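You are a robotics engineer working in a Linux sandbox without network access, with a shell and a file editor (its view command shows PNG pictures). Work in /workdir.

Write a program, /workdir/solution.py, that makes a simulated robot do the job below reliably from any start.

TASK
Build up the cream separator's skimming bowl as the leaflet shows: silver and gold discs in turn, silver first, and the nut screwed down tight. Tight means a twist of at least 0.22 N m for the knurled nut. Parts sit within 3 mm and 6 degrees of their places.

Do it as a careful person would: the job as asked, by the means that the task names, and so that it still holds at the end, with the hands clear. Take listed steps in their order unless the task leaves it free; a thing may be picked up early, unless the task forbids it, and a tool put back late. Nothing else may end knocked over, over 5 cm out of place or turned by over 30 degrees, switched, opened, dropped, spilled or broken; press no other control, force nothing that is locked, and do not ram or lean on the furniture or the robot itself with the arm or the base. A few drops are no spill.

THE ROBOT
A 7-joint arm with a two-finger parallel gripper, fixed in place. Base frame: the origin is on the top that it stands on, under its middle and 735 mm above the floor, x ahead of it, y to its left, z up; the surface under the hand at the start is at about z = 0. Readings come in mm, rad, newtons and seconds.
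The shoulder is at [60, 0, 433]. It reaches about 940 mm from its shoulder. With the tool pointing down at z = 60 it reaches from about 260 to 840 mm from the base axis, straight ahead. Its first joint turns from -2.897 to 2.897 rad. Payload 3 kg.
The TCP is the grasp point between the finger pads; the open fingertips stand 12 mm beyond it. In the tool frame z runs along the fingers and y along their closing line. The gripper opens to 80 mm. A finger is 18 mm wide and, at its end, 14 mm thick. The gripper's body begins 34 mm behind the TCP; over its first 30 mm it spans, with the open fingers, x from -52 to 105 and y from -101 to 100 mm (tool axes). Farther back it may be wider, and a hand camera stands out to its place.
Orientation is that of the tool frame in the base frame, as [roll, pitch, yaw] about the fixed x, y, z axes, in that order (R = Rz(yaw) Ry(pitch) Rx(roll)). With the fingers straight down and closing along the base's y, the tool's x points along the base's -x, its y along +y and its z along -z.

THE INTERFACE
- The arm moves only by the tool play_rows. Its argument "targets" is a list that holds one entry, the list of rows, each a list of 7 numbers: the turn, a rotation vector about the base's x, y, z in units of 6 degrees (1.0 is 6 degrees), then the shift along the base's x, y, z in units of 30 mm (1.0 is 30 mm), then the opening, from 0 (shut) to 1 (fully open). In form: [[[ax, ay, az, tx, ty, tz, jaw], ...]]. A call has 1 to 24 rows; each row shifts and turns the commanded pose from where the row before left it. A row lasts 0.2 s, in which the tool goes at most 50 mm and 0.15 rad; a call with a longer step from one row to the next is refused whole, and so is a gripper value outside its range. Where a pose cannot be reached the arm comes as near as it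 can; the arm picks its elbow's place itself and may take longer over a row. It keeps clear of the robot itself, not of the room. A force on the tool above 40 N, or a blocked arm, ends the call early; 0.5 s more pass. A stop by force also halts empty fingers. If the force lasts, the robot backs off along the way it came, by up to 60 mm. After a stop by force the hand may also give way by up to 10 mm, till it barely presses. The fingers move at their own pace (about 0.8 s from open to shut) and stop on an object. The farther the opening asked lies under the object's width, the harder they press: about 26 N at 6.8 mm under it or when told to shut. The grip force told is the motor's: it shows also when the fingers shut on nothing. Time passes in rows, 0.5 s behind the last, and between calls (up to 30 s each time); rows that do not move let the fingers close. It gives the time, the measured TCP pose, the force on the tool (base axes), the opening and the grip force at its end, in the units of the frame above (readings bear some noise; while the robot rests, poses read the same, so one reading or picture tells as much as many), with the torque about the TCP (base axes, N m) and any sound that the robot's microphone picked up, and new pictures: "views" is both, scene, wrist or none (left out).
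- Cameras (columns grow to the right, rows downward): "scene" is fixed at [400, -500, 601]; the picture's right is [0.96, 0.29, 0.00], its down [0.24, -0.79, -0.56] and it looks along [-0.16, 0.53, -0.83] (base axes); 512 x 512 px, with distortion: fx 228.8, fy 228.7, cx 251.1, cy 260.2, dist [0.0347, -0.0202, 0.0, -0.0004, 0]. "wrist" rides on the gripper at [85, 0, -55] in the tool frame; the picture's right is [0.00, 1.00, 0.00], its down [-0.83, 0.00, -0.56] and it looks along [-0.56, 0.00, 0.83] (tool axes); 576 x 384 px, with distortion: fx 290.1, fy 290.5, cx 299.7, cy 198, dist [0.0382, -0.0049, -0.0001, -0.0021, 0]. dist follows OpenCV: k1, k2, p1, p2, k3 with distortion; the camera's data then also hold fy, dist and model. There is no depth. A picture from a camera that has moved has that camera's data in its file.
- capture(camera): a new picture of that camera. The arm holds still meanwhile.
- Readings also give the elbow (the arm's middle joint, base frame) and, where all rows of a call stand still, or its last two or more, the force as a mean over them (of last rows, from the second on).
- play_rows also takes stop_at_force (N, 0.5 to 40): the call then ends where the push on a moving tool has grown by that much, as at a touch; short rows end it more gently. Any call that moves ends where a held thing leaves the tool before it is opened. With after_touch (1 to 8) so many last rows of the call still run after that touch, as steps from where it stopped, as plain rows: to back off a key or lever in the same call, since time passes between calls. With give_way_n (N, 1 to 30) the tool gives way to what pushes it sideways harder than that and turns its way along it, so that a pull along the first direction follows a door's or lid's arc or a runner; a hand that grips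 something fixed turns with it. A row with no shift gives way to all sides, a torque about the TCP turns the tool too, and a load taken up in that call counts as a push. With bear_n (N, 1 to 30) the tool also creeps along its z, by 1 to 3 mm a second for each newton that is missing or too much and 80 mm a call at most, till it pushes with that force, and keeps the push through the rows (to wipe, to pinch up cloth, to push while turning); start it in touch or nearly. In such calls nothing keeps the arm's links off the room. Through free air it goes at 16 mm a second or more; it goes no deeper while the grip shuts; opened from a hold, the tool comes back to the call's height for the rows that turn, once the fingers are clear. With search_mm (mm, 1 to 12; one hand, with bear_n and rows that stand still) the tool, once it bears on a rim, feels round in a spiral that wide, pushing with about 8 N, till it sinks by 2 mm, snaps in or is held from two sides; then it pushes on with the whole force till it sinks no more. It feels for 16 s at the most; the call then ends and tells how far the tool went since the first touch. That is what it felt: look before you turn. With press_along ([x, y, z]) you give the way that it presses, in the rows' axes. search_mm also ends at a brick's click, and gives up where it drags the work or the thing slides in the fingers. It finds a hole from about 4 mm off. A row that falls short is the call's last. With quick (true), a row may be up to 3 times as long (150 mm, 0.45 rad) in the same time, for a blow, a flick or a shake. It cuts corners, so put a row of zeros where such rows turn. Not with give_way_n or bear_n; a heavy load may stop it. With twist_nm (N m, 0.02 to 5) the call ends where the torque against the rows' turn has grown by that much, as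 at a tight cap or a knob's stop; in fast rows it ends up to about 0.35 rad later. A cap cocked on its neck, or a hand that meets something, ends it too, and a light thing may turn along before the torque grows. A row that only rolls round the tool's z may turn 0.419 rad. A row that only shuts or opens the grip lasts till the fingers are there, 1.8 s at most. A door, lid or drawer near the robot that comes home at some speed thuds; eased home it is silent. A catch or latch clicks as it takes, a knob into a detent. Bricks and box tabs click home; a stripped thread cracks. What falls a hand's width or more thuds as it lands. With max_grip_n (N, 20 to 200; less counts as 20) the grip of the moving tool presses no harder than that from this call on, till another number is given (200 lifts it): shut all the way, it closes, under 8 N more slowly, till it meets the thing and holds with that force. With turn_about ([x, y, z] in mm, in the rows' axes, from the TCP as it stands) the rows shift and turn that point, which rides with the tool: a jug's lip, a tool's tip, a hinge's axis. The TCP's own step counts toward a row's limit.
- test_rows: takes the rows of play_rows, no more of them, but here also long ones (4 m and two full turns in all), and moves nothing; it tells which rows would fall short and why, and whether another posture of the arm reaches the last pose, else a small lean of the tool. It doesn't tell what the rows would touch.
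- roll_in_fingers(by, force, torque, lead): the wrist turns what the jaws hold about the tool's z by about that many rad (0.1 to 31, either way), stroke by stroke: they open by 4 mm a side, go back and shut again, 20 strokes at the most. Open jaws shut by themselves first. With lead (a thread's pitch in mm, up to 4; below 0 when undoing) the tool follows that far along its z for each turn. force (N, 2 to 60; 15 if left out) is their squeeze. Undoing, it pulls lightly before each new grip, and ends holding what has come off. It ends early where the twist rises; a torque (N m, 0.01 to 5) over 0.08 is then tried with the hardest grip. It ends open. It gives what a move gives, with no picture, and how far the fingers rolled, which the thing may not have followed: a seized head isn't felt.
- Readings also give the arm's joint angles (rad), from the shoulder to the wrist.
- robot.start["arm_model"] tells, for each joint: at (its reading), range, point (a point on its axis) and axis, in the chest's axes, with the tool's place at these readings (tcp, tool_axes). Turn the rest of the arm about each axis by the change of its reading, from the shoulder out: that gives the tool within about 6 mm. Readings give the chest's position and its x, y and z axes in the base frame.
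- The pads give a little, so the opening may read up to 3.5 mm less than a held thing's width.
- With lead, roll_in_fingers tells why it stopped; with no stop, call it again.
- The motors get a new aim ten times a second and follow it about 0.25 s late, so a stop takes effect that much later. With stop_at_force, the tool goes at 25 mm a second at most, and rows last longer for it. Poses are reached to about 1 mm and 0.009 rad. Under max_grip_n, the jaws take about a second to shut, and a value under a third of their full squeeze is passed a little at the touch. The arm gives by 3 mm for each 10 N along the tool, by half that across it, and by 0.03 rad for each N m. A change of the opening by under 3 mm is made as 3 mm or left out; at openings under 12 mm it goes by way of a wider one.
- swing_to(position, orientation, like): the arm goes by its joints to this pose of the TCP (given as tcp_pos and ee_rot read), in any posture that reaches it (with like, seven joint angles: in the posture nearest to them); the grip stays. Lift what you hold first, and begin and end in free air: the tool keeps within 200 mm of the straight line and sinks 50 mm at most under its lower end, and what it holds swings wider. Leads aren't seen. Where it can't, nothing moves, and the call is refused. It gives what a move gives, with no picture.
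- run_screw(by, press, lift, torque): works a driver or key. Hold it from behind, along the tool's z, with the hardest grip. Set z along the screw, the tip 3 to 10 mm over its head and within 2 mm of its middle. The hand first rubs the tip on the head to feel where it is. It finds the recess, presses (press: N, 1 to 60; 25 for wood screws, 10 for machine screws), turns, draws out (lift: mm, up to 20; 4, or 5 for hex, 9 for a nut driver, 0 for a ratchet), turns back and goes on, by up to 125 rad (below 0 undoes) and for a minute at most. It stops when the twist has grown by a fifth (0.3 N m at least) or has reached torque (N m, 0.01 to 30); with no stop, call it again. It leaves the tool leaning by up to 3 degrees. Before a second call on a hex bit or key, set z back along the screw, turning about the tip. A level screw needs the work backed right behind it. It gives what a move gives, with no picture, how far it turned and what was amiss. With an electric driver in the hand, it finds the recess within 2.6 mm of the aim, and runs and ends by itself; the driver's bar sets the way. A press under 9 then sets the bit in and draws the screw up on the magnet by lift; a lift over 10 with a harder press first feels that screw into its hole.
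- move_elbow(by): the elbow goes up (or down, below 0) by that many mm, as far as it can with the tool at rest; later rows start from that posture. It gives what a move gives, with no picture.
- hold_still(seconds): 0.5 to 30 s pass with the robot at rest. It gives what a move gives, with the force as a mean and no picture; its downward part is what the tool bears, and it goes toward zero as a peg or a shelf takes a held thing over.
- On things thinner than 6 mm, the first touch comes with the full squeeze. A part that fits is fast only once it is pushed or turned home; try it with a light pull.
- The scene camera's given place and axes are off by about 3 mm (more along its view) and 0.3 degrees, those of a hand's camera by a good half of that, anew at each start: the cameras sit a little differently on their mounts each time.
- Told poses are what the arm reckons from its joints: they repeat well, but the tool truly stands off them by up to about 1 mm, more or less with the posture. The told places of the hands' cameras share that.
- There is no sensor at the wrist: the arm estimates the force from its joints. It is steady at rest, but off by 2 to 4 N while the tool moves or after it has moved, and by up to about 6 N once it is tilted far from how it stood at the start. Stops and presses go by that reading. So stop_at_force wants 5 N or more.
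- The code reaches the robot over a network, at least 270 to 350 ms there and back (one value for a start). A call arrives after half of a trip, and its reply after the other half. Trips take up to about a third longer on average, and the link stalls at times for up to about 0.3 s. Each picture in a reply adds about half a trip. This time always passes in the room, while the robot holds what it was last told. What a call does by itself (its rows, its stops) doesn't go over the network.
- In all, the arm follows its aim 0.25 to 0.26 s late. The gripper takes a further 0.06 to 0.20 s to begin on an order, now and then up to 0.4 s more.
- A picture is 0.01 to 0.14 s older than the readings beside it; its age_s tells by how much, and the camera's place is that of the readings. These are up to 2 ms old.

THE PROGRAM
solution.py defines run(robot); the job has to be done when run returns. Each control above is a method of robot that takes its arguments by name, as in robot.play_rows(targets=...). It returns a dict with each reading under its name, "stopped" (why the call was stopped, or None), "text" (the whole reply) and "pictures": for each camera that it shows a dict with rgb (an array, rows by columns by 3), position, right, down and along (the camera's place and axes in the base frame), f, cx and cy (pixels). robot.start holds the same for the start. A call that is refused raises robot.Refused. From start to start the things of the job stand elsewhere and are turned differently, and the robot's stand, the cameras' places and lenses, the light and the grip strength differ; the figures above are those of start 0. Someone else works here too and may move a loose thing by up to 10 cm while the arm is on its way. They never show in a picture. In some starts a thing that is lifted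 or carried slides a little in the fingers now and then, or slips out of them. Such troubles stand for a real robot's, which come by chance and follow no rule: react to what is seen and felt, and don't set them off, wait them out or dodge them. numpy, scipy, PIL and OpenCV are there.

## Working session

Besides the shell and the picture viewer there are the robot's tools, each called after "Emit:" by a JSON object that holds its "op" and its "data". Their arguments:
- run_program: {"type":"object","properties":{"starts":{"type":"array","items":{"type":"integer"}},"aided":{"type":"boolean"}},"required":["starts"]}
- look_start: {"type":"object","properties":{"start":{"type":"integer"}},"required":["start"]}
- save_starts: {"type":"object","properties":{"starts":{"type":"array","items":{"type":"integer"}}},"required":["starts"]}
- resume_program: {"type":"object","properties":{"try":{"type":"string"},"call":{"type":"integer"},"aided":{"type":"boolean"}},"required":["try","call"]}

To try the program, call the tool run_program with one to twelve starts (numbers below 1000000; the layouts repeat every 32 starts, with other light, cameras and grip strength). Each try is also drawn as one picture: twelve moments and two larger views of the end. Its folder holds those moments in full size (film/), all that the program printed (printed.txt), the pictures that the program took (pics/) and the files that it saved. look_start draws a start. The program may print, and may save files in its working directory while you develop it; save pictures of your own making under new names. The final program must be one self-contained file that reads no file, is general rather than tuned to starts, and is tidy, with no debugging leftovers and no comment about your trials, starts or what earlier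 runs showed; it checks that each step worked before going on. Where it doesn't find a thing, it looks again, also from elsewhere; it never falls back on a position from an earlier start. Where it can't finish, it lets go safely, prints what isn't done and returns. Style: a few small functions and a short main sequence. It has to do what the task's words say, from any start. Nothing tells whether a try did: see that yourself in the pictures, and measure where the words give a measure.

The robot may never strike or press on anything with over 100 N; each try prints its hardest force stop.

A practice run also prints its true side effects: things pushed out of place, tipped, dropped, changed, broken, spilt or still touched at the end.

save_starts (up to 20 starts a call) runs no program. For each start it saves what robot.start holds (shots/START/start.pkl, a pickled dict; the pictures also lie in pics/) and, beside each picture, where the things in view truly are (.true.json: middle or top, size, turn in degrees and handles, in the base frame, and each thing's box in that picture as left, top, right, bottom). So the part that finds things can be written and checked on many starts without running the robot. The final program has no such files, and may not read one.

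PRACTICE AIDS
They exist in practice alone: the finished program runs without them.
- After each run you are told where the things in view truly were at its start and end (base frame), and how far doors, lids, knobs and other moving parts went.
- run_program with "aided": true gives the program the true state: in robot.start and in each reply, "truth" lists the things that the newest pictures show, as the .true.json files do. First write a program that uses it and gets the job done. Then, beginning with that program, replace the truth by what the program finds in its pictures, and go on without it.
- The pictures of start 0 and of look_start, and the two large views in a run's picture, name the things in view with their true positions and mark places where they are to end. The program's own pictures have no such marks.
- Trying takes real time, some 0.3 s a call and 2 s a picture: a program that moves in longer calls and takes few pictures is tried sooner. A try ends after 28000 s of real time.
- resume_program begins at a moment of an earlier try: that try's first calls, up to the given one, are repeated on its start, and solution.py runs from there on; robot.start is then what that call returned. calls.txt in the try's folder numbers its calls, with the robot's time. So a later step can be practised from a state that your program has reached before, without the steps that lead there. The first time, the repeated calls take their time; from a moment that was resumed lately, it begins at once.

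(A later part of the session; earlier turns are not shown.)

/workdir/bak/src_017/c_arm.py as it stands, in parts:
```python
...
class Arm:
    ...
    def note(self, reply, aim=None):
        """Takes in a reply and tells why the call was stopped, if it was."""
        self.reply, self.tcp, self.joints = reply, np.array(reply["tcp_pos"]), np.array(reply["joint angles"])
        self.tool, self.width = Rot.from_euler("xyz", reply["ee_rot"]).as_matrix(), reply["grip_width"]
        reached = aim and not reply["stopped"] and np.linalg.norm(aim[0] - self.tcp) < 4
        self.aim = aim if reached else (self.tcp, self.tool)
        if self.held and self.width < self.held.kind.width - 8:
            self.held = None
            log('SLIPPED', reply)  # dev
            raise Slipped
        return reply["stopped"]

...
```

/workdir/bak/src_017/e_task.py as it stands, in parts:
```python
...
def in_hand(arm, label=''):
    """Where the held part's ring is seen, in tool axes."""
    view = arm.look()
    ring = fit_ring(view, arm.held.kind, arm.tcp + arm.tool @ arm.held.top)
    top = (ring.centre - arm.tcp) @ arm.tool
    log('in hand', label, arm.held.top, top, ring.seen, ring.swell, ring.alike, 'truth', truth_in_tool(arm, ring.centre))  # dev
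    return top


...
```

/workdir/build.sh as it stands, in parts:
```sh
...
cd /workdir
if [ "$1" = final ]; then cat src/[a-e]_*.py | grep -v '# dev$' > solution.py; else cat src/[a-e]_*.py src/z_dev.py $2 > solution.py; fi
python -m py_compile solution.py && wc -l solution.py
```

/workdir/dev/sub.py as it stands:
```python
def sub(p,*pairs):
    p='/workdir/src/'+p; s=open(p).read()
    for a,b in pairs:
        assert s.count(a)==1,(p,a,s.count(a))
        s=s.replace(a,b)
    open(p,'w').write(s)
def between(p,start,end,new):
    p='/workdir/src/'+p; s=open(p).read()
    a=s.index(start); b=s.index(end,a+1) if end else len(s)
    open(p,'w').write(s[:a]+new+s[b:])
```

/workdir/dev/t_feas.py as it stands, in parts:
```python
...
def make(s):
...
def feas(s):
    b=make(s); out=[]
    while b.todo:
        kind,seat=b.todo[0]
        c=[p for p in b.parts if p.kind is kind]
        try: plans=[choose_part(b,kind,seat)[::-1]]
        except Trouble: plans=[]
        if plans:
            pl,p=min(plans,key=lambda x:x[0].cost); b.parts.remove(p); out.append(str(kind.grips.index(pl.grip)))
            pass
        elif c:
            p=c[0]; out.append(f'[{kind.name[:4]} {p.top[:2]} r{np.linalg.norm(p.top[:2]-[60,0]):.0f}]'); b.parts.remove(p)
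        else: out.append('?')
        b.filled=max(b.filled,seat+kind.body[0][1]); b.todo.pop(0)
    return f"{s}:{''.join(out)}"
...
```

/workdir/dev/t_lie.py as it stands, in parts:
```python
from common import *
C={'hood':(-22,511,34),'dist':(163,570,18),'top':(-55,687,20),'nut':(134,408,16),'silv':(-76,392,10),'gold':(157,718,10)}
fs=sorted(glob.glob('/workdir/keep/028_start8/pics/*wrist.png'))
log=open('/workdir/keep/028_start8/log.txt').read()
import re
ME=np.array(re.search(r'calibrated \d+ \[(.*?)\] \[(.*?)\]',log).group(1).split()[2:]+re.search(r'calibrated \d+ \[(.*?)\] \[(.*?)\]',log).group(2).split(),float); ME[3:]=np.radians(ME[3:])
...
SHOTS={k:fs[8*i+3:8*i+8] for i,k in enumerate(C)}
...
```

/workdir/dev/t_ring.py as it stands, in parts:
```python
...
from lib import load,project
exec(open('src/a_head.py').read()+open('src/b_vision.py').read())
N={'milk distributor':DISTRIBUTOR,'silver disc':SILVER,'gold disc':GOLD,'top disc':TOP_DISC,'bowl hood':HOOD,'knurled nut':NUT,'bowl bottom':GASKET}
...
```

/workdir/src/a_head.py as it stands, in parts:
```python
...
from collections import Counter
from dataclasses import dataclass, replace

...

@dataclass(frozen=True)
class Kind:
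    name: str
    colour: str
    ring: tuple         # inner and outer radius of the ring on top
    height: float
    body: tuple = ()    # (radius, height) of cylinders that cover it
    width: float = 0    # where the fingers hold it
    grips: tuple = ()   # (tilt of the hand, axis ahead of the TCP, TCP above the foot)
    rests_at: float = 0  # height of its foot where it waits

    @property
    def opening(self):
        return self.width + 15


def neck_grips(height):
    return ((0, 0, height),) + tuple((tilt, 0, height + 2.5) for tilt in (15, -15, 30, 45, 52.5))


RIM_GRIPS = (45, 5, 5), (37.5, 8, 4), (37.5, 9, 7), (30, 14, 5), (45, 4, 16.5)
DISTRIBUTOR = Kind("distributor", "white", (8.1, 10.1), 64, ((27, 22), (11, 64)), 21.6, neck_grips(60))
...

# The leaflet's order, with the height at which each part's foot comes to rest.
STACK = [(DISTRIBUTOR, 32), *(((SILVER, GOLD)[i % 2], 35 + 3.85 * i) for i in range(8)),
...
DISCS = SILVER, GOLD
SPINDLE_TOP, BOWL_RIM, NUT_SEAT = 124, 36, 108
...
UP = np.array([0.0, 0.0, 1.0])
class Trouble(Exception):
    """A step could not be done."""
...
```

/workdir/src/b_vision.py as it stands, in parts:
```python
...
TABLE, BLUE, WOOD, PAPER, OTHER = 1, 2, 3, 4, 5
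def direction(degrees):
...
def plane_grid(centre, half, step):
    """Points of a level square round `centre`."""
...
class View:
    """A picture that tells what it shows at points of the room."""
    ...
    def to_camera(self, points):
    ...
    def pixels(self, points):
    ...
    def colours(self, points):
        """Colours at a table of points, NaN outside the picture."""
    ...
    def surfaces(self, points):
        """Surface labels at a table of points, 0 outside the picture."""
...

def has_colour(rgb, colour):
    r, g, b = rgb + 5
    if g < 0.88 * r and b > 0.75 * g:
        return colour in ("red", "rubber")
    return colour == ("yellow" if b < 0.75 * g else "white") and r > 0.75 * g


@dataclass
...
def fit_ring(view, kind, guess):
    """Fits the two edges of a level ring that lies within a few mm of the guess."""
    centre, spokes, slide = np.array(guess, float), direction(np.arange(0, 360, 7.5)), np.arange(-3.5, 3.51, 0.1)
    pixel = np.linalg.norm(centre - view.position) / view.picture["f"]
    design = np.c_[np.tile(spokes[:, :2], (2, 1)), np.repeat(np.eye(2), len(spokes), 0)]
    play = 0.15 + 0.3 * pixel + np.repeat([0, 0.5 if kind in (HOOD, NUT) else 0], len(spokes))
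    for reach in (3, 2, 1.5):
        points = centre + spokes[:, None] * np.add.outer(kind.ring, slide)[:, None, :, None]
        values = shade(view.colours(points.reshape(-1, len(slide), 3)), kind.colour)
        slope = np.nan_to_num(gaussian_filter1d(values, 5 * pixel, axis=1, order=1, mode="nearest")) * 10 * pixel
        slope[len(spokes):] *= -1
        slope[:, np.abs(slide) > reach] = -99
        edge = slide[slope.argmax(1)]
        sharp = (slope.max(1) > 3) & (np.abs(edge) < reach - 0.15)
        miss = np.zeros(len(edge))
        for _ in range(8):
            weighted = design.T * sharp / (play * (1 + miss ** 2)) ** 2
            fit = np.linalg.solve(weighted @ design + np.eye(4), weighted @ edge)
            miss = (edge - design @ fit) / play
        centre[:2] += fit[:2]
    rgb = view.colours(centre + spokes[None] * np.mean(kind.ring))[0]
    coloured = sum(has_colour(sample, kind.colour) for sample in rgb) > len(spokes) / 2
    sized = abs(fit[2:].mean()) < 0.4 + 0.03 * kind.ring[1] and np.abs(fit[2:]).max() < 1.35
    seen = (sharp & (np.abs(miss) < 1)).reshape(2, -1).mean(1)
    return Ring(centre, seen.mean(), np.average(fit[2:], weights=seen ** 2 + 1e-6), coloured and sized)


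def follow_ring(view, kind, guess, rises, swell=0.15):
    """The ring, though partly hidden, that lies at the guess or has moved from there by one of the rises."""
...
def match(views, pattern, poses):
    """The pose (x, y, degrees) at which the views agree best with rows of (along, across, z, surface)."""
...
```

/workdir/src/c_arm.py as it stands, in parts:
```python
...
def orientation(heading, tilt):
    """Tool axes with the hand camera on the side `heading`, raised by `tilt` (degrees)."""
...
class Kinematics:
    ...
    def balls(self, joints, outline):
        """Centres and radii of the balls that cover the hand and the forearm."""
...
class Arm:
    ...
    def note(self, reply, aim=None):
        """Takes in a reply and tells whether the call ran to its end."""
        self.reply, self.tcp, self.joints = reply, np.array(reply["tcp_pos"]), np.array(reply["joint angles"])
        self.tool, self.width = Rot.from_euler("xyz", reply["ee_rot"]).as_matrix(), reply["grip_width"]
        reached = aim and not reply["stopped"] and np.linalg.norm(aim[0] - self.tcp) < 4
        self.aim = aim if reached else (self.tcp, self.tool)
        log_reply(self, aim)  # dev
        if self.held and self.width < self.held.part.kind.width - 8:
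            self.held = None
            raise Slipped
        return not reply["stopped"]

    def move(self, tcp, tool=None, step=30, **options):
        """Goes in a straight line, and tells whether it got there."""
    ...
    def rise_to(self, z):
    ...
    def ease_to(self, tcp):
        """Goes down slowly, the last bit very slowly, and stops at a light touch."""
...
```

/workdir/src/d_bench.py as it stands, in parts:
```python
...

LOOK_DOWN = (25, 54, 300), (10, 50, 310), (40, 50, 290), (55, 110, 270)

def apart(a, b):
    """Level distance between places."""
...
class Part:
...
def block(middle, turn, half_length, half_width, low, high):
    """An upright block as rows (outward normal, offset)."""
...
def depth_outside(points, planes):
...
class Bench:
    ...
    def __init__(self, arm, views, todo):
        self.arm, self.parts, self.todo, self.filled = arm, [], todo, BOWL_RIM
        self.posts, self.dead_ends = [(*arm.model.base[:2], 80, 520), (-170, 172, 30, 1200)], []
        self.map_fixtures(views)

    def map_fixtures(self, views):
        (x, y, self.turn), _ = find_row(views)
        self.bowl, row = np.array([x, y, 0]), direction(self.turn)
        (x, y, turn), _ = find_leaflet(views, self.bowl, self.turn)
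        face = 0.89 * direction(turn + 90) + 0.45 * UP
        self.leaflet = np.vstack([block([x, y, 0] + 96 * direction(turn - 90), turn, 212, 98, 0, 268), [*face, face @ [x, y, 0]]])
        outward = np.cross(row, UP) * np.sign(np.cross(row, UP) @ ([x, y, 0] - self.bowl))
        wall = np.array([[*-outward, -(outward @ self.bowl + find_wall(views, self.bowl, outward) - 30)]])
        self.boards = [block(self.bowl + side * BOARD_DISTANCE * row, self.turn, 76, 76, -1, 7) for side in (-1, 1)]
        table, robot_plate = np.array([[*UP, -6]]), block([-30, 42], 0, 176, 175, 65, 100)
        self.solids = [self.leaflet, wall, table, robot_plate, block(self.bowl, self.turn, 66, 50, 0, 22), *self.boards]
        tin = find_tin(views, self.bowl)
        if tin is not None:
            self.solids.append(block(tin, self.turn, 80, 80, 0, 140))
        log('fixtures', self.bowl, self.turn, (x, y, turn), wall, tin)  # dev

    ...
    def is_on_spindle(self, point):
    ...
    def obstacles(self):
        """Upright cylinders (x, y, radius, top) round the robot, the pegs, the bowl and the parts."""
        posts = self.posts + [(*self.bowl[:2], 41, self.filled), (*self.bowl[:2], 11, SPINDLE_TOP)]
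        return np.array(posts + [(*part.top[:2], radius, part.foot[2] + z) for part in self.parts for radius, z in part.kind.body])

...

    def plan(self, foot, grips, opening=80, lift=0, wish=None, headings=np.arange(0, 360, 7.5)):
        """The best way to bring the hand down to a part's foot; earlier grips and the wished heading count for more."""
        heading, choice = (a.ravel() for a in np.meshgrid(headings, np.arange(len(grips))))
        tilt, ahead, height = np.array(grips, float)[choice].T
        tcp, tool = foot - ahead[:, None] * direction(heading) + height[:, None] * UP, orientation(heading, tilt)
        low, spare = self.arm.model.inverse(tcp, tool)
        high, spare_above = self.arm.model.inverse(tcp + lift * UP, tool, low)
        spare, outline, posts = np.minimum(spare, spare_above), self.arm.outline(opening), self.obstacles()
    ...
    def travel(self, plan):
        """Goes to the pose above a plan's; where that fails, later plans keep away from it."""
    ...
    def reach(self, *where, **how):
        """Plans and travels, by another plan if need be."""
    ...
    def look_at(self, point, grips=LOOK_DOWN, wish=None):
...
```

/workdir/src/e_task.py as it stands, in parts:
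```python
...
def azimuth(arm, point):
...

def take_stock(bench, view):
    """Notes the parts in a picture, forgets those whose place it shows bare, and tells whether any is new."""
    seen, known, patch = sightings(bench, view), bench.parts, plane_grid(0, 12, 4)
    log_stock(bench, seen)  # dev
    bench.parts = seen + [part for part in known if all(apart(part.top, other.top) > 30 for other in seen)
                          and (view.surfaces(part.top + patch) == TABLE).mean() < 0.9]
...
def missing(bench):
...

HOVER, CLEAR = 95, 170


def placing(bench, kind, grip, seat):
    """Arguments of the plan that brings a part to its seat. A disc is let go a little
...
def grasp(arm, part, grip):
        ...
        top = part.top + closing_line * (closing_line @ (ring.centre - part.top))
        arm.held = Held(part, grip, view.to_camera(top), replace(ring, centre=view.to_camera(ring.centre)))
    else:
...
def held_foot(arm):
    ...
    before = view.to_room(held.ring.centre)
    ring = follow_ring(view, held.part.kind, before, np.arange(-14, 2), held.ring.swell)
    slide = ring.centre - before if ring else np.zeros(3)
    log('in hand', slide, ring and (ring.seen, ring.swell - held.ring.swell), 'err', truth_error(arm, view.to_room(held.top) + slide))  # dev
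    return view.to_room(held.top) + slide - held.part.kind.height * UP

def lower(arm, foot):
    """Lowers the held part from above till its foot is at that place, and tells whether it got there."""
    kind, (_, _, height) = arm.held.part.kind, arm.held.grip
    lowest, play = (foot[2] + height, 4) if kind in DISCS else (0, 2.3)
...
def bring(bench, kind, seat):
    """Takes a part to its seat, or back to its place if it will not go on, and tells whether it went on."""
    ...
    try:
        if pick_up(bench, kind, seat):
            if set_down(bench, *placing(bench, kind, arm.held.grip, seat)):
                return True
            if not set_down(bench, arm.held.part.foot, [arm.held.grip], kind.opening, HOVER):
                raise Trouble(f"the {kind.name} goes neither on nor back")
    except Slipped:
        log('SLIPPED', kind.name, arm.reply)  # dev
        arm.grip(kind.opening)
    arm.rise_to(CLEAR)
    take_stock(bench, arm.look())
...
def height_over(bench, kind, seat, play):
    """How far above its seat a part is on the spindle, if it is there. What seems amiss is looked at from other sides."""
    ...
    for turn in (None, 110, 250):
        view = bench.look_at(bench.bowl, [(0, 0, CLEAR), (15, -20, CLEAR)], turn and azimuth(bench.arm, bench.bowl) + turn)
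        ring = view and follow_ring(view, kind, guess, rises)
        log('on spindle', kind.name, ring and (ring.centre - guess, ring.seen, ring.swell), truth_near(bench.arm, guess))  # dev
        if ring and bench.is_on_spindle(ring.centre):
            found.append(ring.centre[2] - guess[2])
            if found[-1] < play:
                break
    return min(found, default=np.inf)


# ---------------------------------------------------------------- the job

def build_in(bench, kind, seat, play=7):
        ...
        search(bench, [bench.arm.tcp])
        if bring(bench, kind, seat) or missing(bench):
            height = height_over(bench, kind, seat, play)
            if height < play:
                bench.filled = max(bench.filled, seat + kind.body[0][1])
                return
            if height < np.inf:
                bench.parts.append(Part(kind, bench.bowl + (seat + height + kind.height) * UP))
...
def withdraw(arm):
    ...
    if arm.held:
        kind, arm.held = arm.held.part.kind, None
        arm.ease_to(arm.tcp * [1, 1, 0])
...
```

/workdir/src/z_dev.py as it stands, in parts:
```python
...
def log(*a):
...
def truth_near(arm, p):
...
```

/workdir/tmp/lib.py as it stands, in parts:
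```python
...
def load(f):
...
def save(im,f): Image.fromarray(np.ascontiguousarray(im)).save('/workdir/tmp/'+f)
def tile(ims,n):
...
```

View /workdir/tmp/a.png

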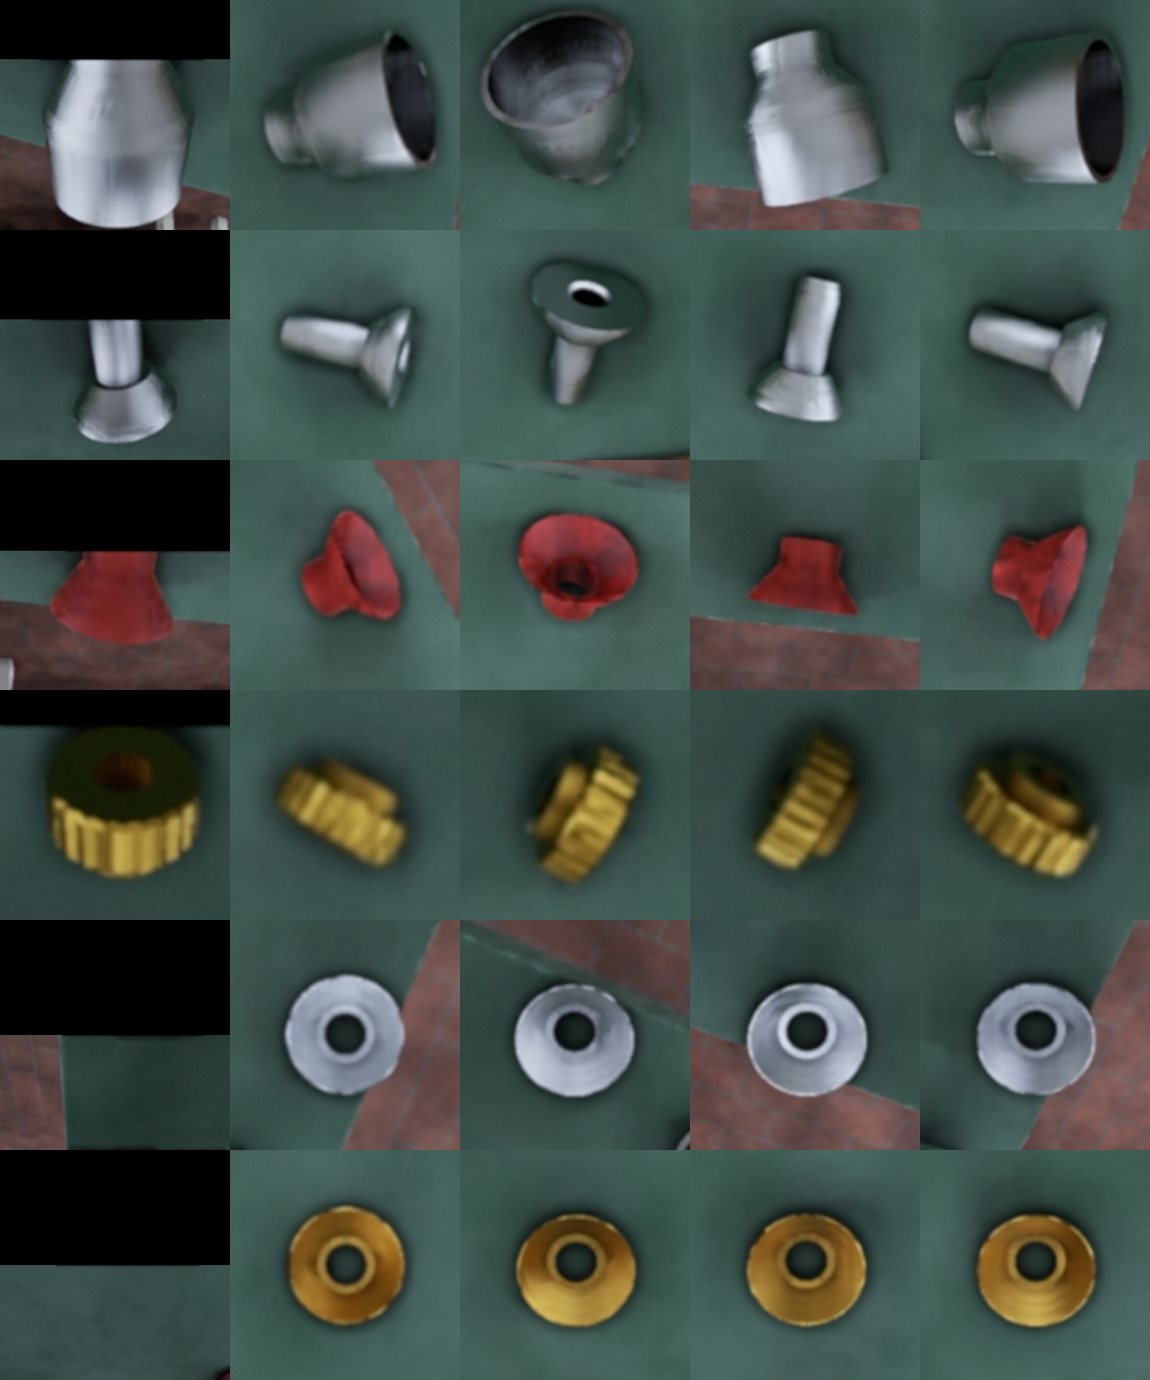

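```bash
cd /workdir/dev; grep "^4[89][0-9] \(new\|again\)\|^50[0-9] \(new\|again\)" ../runs/026_start5/log.txt | cut -c1-200; cat > t_prof.py <<'E'
exec(open('t_lie.py').read().split("if __name__")[0])
from scipy.optimize import minimize
PROF={'hood':((35.5,0),(35.5,33),(25,60),(20.2,62),(20.2,76)),'dist':((27,0),(27,2),(15,20),(10.8,20),(10.8,64)),'top':((29.2,0),(15.5,20),(15.5,32.5)),
'nut':((11,0),(11,5.5),(16.7,5.5),(16.7,17)),'silv':((29.2,0),(15.5,20)),'gold':((29.2,0),(15.5,20))}
LEAN={'hood':115,'dist':105,'top':115,'nut':90,'silv':180,'gold':180}
COL={'hood':'white','dist':'white','top':'red','nut':'yellow','silv':'white','gold':'yellow'}
def circles(k,c,lean,head):
    p=np.array(PROF[k]); H=p[:,1].max()
    pts=p[:,0,None,None]*direction(np.arange(0,360,10.))+(p[:,1,None,None]-H/2)*UP
    return pts@Rot.from_euler('ZY',[head,lean],degrees=True).as_matrix().T+c
def sil(v,cs,k=1):
    m=np.zeros((384*k,576*k),np.uint8); uv=np.moveaxis(v.pixels(cs),0,-1)*k+(k-1)/2
    for a,b in zip(uv,uv[1:]): cv2.fillConvexPoly(m,cv2.convexHull(np.int32(np.round(np.r_[a,b]*8))),1,shift=3)
    return m
ims=[]
for k in ('hood','dist','top','nut'):
    vs=[View(load(f),ME) for f in SHOTS[k][1:]]; c=np.array(C[k],float)
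    ev=[np.where(v.labels==TABLE,-0.6,1) for v in vs]
    f=lambda x:-sum((e*sil(v,circles(k,c+[x[0],x[1],0],LEAN[k],x[2]))).sum() for v,e in zip(vs,ev))
    h=min(range(0,360,10),key=lambda h:f([0,0,h]))
    r=minimize(f,[0,0,h],method='Nelder-Mead',options=dict(initial_simplex=np.array([0,0,h])+np.r_[np.zeros((1,3)),np.diag([2,2,6])],maxfev=120)); print(k,r.x)
    for i in (0,2,3):
        v=vs[i]; u,w=v.pixels(c).astype(int); R=int((52 if k=='hood' else 42 if k!='nut' else 24)*290/np.linalg.norm(v.position-c)); K=5
        im=cv2.resize(v.picture['rgb'],None,fx=K,fy=K,interpolation=cv2.INTER_CUBIC); im=np.clip(im*1.5,0,255).astype(np.uint8)
        cv2.drawContours(im,cv2.findContours(sil(v,circles(k,c+[*r.x[:2],0],LEAN[k],r.x[2]),K),0,1)[0],-1,(255,255,0),2)
        ims.append(cv2.resize(im[max(0,(w-R)*K):(w+R)*K,(u-R)*K:(u+R)*K],(330,330),interpolation=cv2.INTER_AREA))
save(tile(ims,3),'a.png')
E
python t_prof.py
```

```text
501 again hood [467.24 -0.82 166.5] [467.37 -1.22 166.5] 0.11 0.21 False (bowl bottom (467.00 0.00 66.00) 0 (8.00 124.00))
hood [ 0.16 -0.11 25.48]
dist [  1.03  -0.56 338.66]
top [ 1.28 -1.2   1.51]
nut [ 0.47 -0.45 51.98]
```

View /workdir/tmp/a.png

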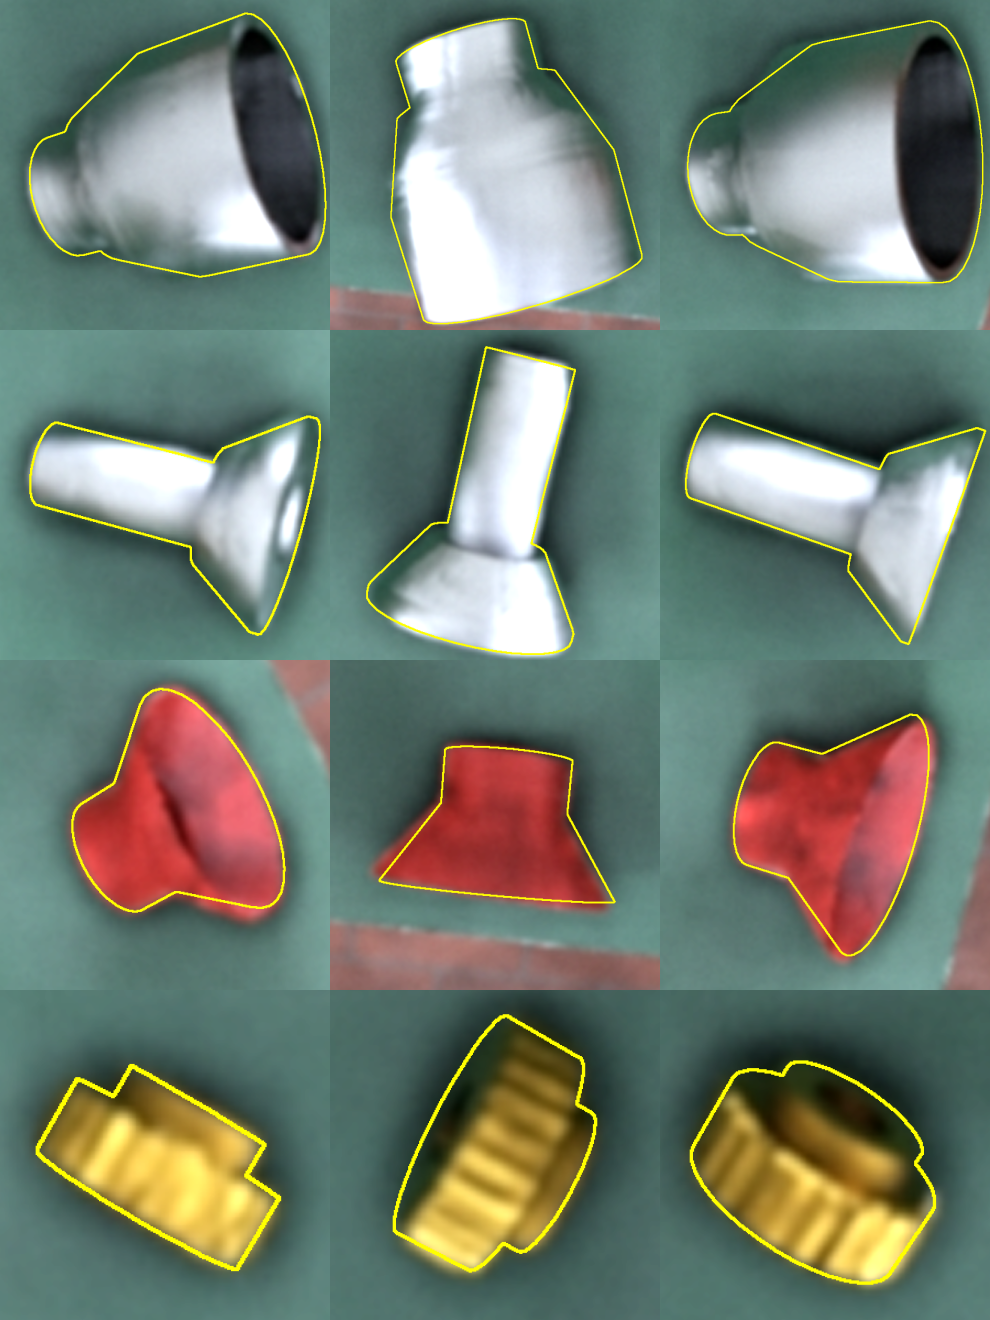

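```bash
cd /workdir; grep "^48[0-9] \|^49[0-9] \|^50[0-9] " runs/026_start5/log.txt | grep -v " \. \| plan " | cut -c1-170
```

```text
483 LANDED (((710.00 -54.00 34.00) 113 (-24.00 91.00)))
487 on spindle hood None (top disc (466.00 0.00 82.00) 0 (66.00 99.00))
491 on spindle hood ([1.37 -1.93 58.5] 0.21 0.28) (top disc (466.00 0.00 82.00) 0 (66.00 99.00))
497 on spindle hood None (top disc (466.00 0.00 82.00) 0 (66.00 99.00))
497 route 0 size 0.00 margin 0.79
501 again hood [467.24 -0.82 166.5] [467.37 -1.22 166.5] 0.11 0.21 False (bowl bottom (467.00 0.00 66.00) 0 (8.00 124.00))
502 LANDED (((710.00 -54.00 34.00) 113 (-24.00 91.00)))
505 on spindle hood None (top disc (466.00 0.00 82.00) 0 (66.00 99.00))
```

```bash
cd /workdir; python - <<'E'
import re,glob,numpy as np,collections
D=collections.defaultdict(list)
for f in glob.glob('runs/026_*/log.txt'):
    for l in open(f):
        m=re.match(r'\d+ on spindle (.*?) \(\[(.*?)\] (\S+) (\S+)\) \((.*?) \(',l)
        if m and m[1].split()[-1] in m[5]: D[m[1]].append([*map(float,m[2].split()),float(m[3]),float(m[4])])
for k,v in D.items():
    v=np.array(v); print(k,len(v),'xy max',np.hypot(v[:,0],v[:,1]).max().round(2),'rise',np.sort(v[:,2])[-4:],'seen',np.sort(v[:,3])[:4],np.median(v[:,3]),'swell',v[:,4].min(),v[:,4].max())
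E
grep -h "in hand" runs/026_*/log.txt runs/021_*/log.txt| awk '{z=$6; gsub("]","",z); if (z+0<-1.5) print FILENAME, $0}' | cut -c1-120; for d in runs/026_* runs/021_*; do echo -n "$(basename $d):$(grep "in hand" $d/log.txt | awk '{z=$6; gsub("]","",z); if (z+0<-2.5) n++} END{print n+0}') "; done
```

```text
distributor 11 xy max 0.9 rise [1.5 1.5 3.  4.5] seen [0.23 0.23 0.41 0.41] 0.47 swell -0.05 0.33
silver disc 44 xy max 0.96 rise [1.5 1.5 3.  3. ] seen [0.41 0.45 0.45 0.45] 0.51 swell 0.05 0.41
gold disc 44 xy max 1.43 rise [1.5 1.5 3.  3. ] seen [0.34 0.36 0.4  0.43] 0.51 swell -0.01 0.44
top disc 11 xy max 1.13 rise [1.5 1.5 1.5 3. ] seen [0.34 0.35 0.38 0.4 ] 0.4 swell -0.21 0.31
hood 10 xy max 0.9 rise [0. 0. 0. 0.] seen [0.82 0.83 0.84 0.85] 0.85 swell 0.03 0.29
nut 18 xy max 1.1 rise [0.  0.  1.5 1.5] seen [0.8  0.81 0.81 0.81] 0.835 swell -0.09 0.43
- 432 in hand [0.73 0.14 -2.0] (0.30 -0.15) err ([1.52 -0.59 16.54] 0)
- 448 in hand [-0.28 -0.05 -3.0] (0.21 0.16) err ([0.72 1.27 15.49] 0)
- 447 in hand [-0.15 0.49 -2.0] (0.27 -0.46) err ([-1.22 0.26 16.44] 0)
- 246 in hand [-1.31 0.37 -6.0] (0.83 0.09) err ([-1.9 0.16 -0.8] 4)
- 252 in hand [-1.32 0.4 -6.0] (0.54 0.06) err ([-1.98 -0.1 0.0] 4)
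026_start0:0 026_start15:1 026_start2:0 026_start22:0 026_start25:0 026_start26:0 026_start27:0 026_start3:0 026_start31:0 026_start4:0 026_start5:0 026_start9:2 021_start1:0 021_start12:0 021_start19:0 021_start26:0 
```

```bash
cd /workdir; python - <<'E'
exec(open('dev/sub.py').read())
between('a_head.py','@dataclass(frozen=True)','    @property','''@dataclass(frozen=True)
class Kind:
    name: str
    colour: str
    ring: tuple         # inner and outer radius of the ring on top
    profile: tuple      # (radius, height) from the foot up
    width: float = 0    # where the fingers hold it
    grips: tuple = ()   # (tilt of the hand, axis ahead of the TCP, TCP above the foot)
    handle: tuple = ()  # width and height of the place to take it by when it has fallen over
    falls: tuple = ()   # leans at which it stays lying
    rights: tuple = ()  # leans from which it rocks back onto its foot
    rests_at: float = 0  # height of its foot where it waits

    @property
    def height(self):
        return self.profile[-1][1]

''')
between('a_head.py','RIM_GRIPS =','# The leaflet','''DISTRIBUTOR = Kind("distributor", "white", (8.1, 10.1), ((27, 0), (15, 20), (10.8, 20), (10.8, 64)),
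                   21.6, neck_grips(60), (21.6, 40), (105,), (15, 35))
SILVER = Kind("silver disc", "white", (11.3, 15.5), ((29.3, 0), (23, 9), (15.5, 20)),
              57.3, ((45, 5, 5), (37.5, 8, 4), (37.5, 9, 7), (30, 14, 5), (45, 4, 16.5)), (57.3, 0), (180,), (55, 62), 26)
GOLD = replace(SILVER, name="gold disc", colour="yellow")
TOP_DISC = Kind("top disc", "red", (11.3, 15.5), ((29.3, 0), (15.5, 20), (15.5, 32.5)),
                29.1, neck_grips(34.5), (57.3, 0), (115, 180), (30, 42))
HOOD = Kind("hood", "white", (8.3, 20.2), ((35.5, 0), (35.5, 33), (24, 60), (20.2, 62), (20.2, 76)),
            40.5, neck_grips(74), (71, 18), (114, 180), (15, 27))
NUT = Kind("nut", "yellow", (6.0, 16.5), ((11, 0), (11, 5.5), (16.7, 5.5), (16.7, 17)),
           32.7, neck_grips(15), (32.7, 7), (90, 180), (10, 25))
GASKET = Kind("gasket", "rubber", (30.9, 35.7), ((35.7, 32),))

''')
between('b_vision.py','def has_colour','@dataclass\nclass Ring','''def has_colour(rgb, colour):
    r, g, b = np.moveaxis(rgb + 5, -1, 0)
    red = (g < 0.88 * r) & (b > 0.75 * g)
    return red if colour in ("red", "rubber") else ~red & (r > 0.75 * g) & ((b < 0.75 * g) == (colour == "yellow"))


''')
sub('b_vision.py',('''    rgb = view.colours(centre + spokes[None] * np.mean(kind.ring))[0]
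    coloured = sum(has_colour(sample, kind.colour) for sample in rgb) > len(spokes) / 2
''','''    coloured = has_colour(view.colours(centre + spokes[None] * np.mean(kind.ring)), kind.colour).mean() > 0.5
'''))
sub('c_arm.py',('''            self.held = None
            raise Slipped''','''            kind, self.held = self.held.kind, None
            log('SLIPPED', kind.name, reply)  # dev
            self.grip(kind.opening)
            raise Slipped'''),('self.held.part.kind.width','self.held.kind.width'))
between('d_bench.py','@dataclass\nclass Held','@dataclass\nclass Plan','''    def cylinders(self):
        """Upright cylinders (x, y, radius, top) that cover it."""
        x, y, foot = self.foot
        return [(x, y, radius, foot + z) for (radius, _), (_, z) in zip(self.kind.profile, self.kind.profile[1:])]


@dataclass
class Held:
    kind: Kind
    grip: tuple
    origin: np.ndarray = None   # where its foot stood
    top: np.ndarray = None      # middle of its ring, in camera axes
    ring: Ring = None           # as the camera saw it in the shut fingers, in camera axes

    def outline(self):
        tilt, ahead, height = self.grip
        rims = [(radius - 7) * direction(np.arange(0, 360, 36.0)) + [ahead, 0, z - height] for radius, z in self.kind.profile]
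        return [(*point, 7) for point in np.vstack(rims) @ orientation(0, tilt)]


''')
sub('d_bench.py',('''* UP


    def cylinders''','''* UP

    def cylinders'''),
('self.arm, self.parts, self.todo, self.filled = arm, [], todo, BOWL_RIM','self.arm, self.parts, self.todo = arm, [], todo'),
('''        table, robot_plate = np.array([[*UP, -6]]), block([-30, 42], 0, 176, 175, 65, 100)
        self.solids = [self.leaflet, wall, table, robot_plate, block(self.bowl, self.turn, 66, 50, 0, 22), *self.boards]''',
'''        robot_plate, holder = block([-30, 42], 0, 176, 175, 65, 100), block(self.bowl, self.turn, 66, 50, 0, 22)
        self.solids = [self.leaflet, wall, robot_plate, holder, *self.boards]'''))
between('d_bench.py','        posts = self.posts + [(*self.bowl','    def plan(','''        posts = self.posts + [(*self.bowl[:2], 41, BOWL_RIM), (*self.bowl[:2], 11, SPINDLE_TOP)]
        return np.array(posts + [cylinder for part in self.parts for cylinder in part.cylinders()])

    def clearance(self, points, posts):
        """How far points are from all that stands on the table."""
        side = np.linalg.norm(points[..., None, :2] - posts[:, :2], axis=-1) - posts[:, 2]
        over = points[..., None, 2] - posts[:, 3]
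        gap = np.where((side > 0) & (over > 0), np.hypot(side, over), np.maximum(side, over)).min(-1)
        return np.min([gap] + [depth_outside(points, planes) for planes in self.solids], 0)

    def gaps(self, joints, outline, posts):
        """How near the arm comes to anything, for each posture."""
        centres, radii = self.arm.model.balls(joints, outline)
        return (np.minimum(self.clearance(centres, posts), centres[..., 2] + 6) - radii).min(1)

    def free_spot(self):
        """A roomy place near the bowl that is in easy reach."""
        spots = np.vstack([self.bowl + radius * direction(np.arange(0, 360, 10.0)) for radius in (140, 170, 200)])
        room = np.min([self.clearance(spots + z * UP, self.obstacles()) for z in (0, 80)], 0)
        return spots[np.argmax(np.minimum(room, 100) - np.abs(apart(spots, self.arm.model.base) - 500) / 10)]

''')
sub('d_bench.py',('wish=None, headings=np.arange(0, 360, 7.5))','wish=None, headings=HEADINGS)'),
('LOOK_DOWN = ','HEADINGS = np.arange(0, 360, 7.5)\nHOVER, CLEAR = 95, 170\nLOOK_CLOSE = (0, 0, CLEAR), (15, -20, CLEAR)\nLOOK_DOWN = '))
sub('e_task.py',('HOVER, CLEAR = 95, 170\n\n\n',''),
('''                take_stock(bench, view)
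    if missing(bench):
        raise Trouble(f"a {missing(bench)[0].name} is not to be found standing upright")''','''                take_stock(bench, view)
                for kind in missing(bench):
                    stand_up(bench, kind, view)
    if missing(bench):
        raise Trouble(f"a {missing(bench)[0].name} is not to be found, or cannot be stood up")'''),
('Held(part, grip, view.to_camera(top)','Held(part.kind, grip, part.foot, view.to_camera(top)'),
('follow_ring(view, held.part.kind, before','follow_ring(view, held.kind, before'),
('slide - held.part.kind.height','slide - held.kind.height'),
('arm.held.part.kind, arm.held.grip','arm.held.kind, arm.held.grip'),
('arm.held.part.kind, None','arm.held.kind, None'),
('''    try:
        if pick_up''','''    with suppress(Slipped):
        if pick_up'''),
('arm.held.part.foot','arm.held.origin'),
('''    except Slipped:
        log('SLIPPED', kind.name, arm.reply)  # dev
        arm.grip(kind.opening)
''',''),
('[(0, 0, CLEAR), (15, -20, CLEAR)], turn','LOOK_CLOSE, turn'),
('''        if ring and bench.is_on_spindle(ring.centre):
            found.append(ring.centre[2] - guess[2])
            if found[-1] < play:
                break
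''','''        if ring and bench.is_on_spindle(ring.centre):
            if ring.centre[2] - guess[2] < play:
                return ring.centre[2] - guess[2]
            if ring.seen > 0.45:
                found.append(ring.centre[2] - guess[2])
'''),
('''        if bring(bench, kind, seat) or missing(bench):
            height = height_over(bench, kind, seat, play)
            if height < play:
                bench.filled = max(bench.filled, seat + kind.body[0][1])
                return
''','''        if (brought := bring(bench, kind, seat)) or missing(bench):
            height = height_over(bench, kind, seat, play)
            if height < play or brought and height == np.inf:
                bench.posts += Part(kind, bench.bowl + (seat + kind.height) * UP).cylinders()
                return
'''),
('# ---------------------------------------------------------------- the job','''# ---------------------------------------------------------------- a part that has fallen over

@dataclass
class Fallen:
    middle: np.ndarray  # of its handle
    lean: float
    heading: float      # the way in which its top points
    fit: float          # 1 where the pictures agree entirely


def handle_height(kind, lean):
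    """How high the middle of the handle is when the part leans that far on the table."""
    (radius, z), angle = np.array(kind.profile).T, np.radians(lean)
    return np.max(radius * np.sin(angle) + (kind.handle[1] - z) * np.cos(angle))


def handle_grip(tilt, height):
    """The grip that has a handle at that height near the fingertips."""
    return tilt, 8 * np.sin(np.radians(tilt)), height + 8 * np.cos(np.radians(tilt))


def evidence(bench, view, kind, grid, step):
    """For each point of a level grid, how far the picture speaks for a stray part of that kind."""
    rays, posts, labels = grid - view.position, bench.obstacles(), view.surfaces(grid)
    taken = np.any([bench.clearance(view.position + rays * (z - view.position[2]) / rays[..., 2:], posts) < 5
                    for z in (2, 12, 24, 38, 55, 75, 100, 125)], 0)
    shown = (labels > 0) & ~taken & (view.pixels(grid)[1] < 0.73 * len(view.rgb))    # the fingers show below
    table, around = shown & (labels == TABLE), (150 // step, 150 // step)
    on_table = cv2.blur(np.float32(table), around) > 0.5 * cv2.blur(np.float32(shown), around)
    return np.float32(np.where(table, -0.6, shown & on_table & has_colour(view.colours(grid), kind.colour)))


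def silhouette(view, kind, middle, lean, heading, step):
    """What a leaning part covers of a level grid through its handle."""
    circles = np.array([radius * direction(HEADINGS) + (z - kind.handle[1]) * UP for radius, z in kind.profile])
    sight, half = middle - view.position, 100 // step
    rays = sight + circles @ Rot.from_euler("ZY", [heading, lean], degrees=True).as_matrix().T
    cells, mask = (rays * sight[2] / rays[..., 2:] - sight)[..., :2] / step + half, np.zeros((2 * half + 1,) * 2, np.float32)
    for pair in zip(cells, cells[1:]):
        cv2.fillConvexPoly(mask, cv2.convexHull(np.int32(np.vstack(pair).round())), 1)
    return mask / sight[2] ** 2


def find_fallen(bench, views, kind, near, half, step):
    """The pose on the table whose silhouettes explain most of what the pictures show near a place."""
    found = []
    for lean in (0, *kind.falls):
        middle = np.r_[near[:2], handle_height(kind, lean)]
        grid = plane_grid(middle, half, step)
        maps = [evidence(bench, view, kind, grid, step) for view in views]
        for heading in np.arange(0, 360 if lean % 180 else 1, 4 * step):
            masks = [silhouette(view, kind, middle, lean, heading, step) for view in views]
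            score = sum(cv2.filter2D(values, -1, mask, borderType=cv2.BORDER_CONSTANT) for values, mask in zip(maps, masks))
            found.append((score.max(), Fallen(grid.reshape(-1, 3)[score.argmax()], lean, heading, score.max() / np.sum(masks))))
    return max(found, key=lambda pair: pair[0])[1]


def ways_to_turn(bench, kind, fallen, spot):
    """Yields plans to take a fallen part, with its grip and the grip's place at the spot; the most upright first.
    A part that the hand cannot bring upright at once is laid on its side, or only brought into the open."""
    height, drop = handle_height(kind, fallen.lean), 25 if kind in DISCS else 0
    for lean in (*kind.rights, *(lean for lean in kind.falls if lean <= fallen.lean)):
        for side, tilt in ((1, -30), (-1, 45), (1, -37.5), (-1, 55), (1, -15), (-1, 30), (-1, 15), (1, 0), (1, 20)):
            headings = [fallen.heading + 90 - 90 * side] if fallen.lean < 180 else HEADINGS
            take = bench.plan(fallen.middle * [1, 1, 0], [handle_grip(tilt, height)], 80, HOVER, headings=headings)
            put = handle_grip(tilt + side * (fallen.lean - lean), handle_height(kind, lean) + drop * (lean < 90))
            if take and bench.plan(spot, [put], 80, HOVER):
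                log('WAY', kind.name, fallen.lean, '->', lean, 'tilts', tilt, put[0], spot)  # dev
                yield take, handle_grip(tilt + side * fallen.lean, kind.handle[1]), put


def turn_over(bench, kind, fallen):
    """Puts a fallen part down on a free spot, as near to upright as the hand can turn it."""
    arm, spot = bench.arm, bench.free_spot()
    arm.grip(80)
    take, grip, put = next((way for way in ways_to_turn(bench, kind, fallen, spot) if bench.travel(way[0])), [None] * 3)
    if not take:
        return
    if arm.ease_to(take.tcp) or arm.tcp[2] < take.tcp[2] + 4:
        arm.grip(0)
        arm.held = Held(kind, grip) if abs(arm.width - kind.handle[0]) < 5 else arm.grip(80)
    log('TAKEN', arm.reply, take.tcp)  # dev
    arm.rise_to(take.tcp[2] + HOVER)
    if arm.held:
        plan = bench.reach(spot, [put], 80, HOVER) or bench.reach(take.tcp * [1, 1, 0], [take.grip], 80, HOVER) or take
        arm.ease_to(np.r_[arm.aim[0][:2], plan.tcp[2]])
        log('PUT', arm.reply, plan.tcp)  # dev
        arm.held = None
        arm.grip(80)
        arm.move(arm.aim[0] + 20 * (UP - arm.tool[:, 2]), step=5)


def stand_up(bench, kind, view):
    """Stands a part of that kind on its foot again, if the picture shows one that has fallen over."""
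    fallen = find_fallen(bench, [view], kind, view.position, 360, 4)
    log('CANDIDATE', kind.name, fallen.middle, fallen.lean, fallen.heading, fallen.fit)  # dev
    place = fallen.middle
    for _ in range(5 if fallen.fit > 0.3 else 0):
        wishes = azimuth(bench.arm, place) + np.array([70, 180, 290])
        views = [view for wish in wishes if (view := bench.look_at(place, LOOK_CLOSE, wish))]
        for view in views:
            take_stock(bench, view)
        if not views or kind not in missing(bench):
            return
        fallen = find_fallen(bench, views, kind, find_fallen(bench, views, kind, place, 140, 3).middle, 90, 1)
        log('FALLEN', kind.name, fallen.middle, fallen.lean, fallen.heading, fallen.fit, truth_near(bench.arm, fallen.middle))  # dev
        if fallen.fit < 0.4 or not fallen.lean:
            return
        with suppress(Slipped):
            turn_over(bench, kind, fallen)
        place = bench.arm.tcp
        bench.arm.rise_to(CLEAR)


# ---------------------------------------------------------------- the job'''))
sub('a_head.py',('from dataclasses','from contextlib import suppress\nfrom dataclasses'))
sub('z_dev.py',('arm.held.part.kind','arm.held.kind'))
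E
./build.sh; sed -i 's/b.filled=max(b.filled,seat+kind.body\[0\]\[1\]);/b.posts+=Part(kind,b.bowl+(seat+kind.height)*UP).cylinders();/' dev/t_feas.py
cd dev; cat > t_fall.py <<'E'
from t_feas import *
exec(open('t_lie.py').read().split("if __name__")[0].replace('from common import *','').replace('log=open','LOG=open').replace(",log)",",LOG)"))
KK=dict(zip(C,(HOOD,DISTRIBUTOR,TOP_DISC,NUT,SILVER,GOLD)))
b=make(8); b.parts=[p for p in b.parts if p.kind in DISCS]
for k,kind in KK.items():
    vs=[View(load(f),ME) for f in SHOTS[k][1:]]; t=time.time()
    for v in vs[:2]:
        f=find_fallen(b,[v],kind,v.position,360,4); print(k,'  wide',f.middle,f.lean,f.heading,round(f.fit,2))
    t1=time.time(); f=find_fallen(b,vs[1:],kind,np.array(C[k])+[30,-20,0.],140,3); print(k,'  mid',f.middle,f.lean,f.heading,round(f.fit,2))
    t2=time.time(); f=find_fallen(b,vs[1:],kind,f.middle,90,1)
    ax=Rot.from_euler('ZY',[f.heading,f.lean],degrees=True).apply(UP)
    print(k,'centre err',f.middle+ax*(kind.height/2-kind.handle[1])-C[k],f.lean,f.heading,round(f.fit,2),'t',round((t1-t)/2,1),round(t2-t1,1),round(time.time()-t2,1))
E
python t_fall.py
```

```text
1037 solution.py
hood   wide [-29.87 505.28  18.  ] 0 0 0.67
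hood   wide [-26.89 501.76  18.  ] 0 0 0.81
hood   mid [-39.   504.    42.04] 114 24 0.43
hood centre err [ 0.69 -0.57 -0.09] 114 24 0.49 t 1.5 1.1 5.1
dist   wide [-17.85 512.25  40.  ] 0 0 1.0
dist   wide [174.38 564.58  16.64] 105 320 0.07
dist   mid [167.   566.    16.64] 105 336 0.37
dist centre err [ 1.74 -1.36  0.71] 105 340 0.5 t 1.0 0.7 3.6
top   wide [-69.7  686.53  27.78] 115 0 0.82
top   wide [-63.7  685.58  32.5 ] 180 0 0.72
top   mid [-66.   686.    27.78] 115 0 0.73
top centre err [1.73 0.   0.92] 115 0 0.95 t 1.4 1.1 5.3
nut   wide [133.15 406.24  16.7 ] 90 48 0.78
nut   wide [137.28 409.96  16.7 ] 90 224 0.81
nut   mid [132.  407.   16.7] 90 48 0.6
nut centre err [ 0.84 -0.76  0.7 ] 90 56 0.81 t 1.6 1.2 5.6
silv   wide [-39.58 507.73  20.  ] 180 0 0.66
silv   wide [-26.43 540.17  20.  ] 180 0 1.0
silv   mid [-75. 391.  20.] 180 0 0.42
silv centre err [ 2. -1.  0.] 180 0 0.48 t 1.0 0.7 3.1
gold   wide [156.02 718.94  20.  ] 180 0 0.85
gold   wide [155.78 716.07  20.  ] 180 0 0.83
gold   mid [158. 717.  20.] 180 0 0.86
gold centre err [ 0. -1.  0.] 180 0 0.86 t 1.0 0.7 2.9
```

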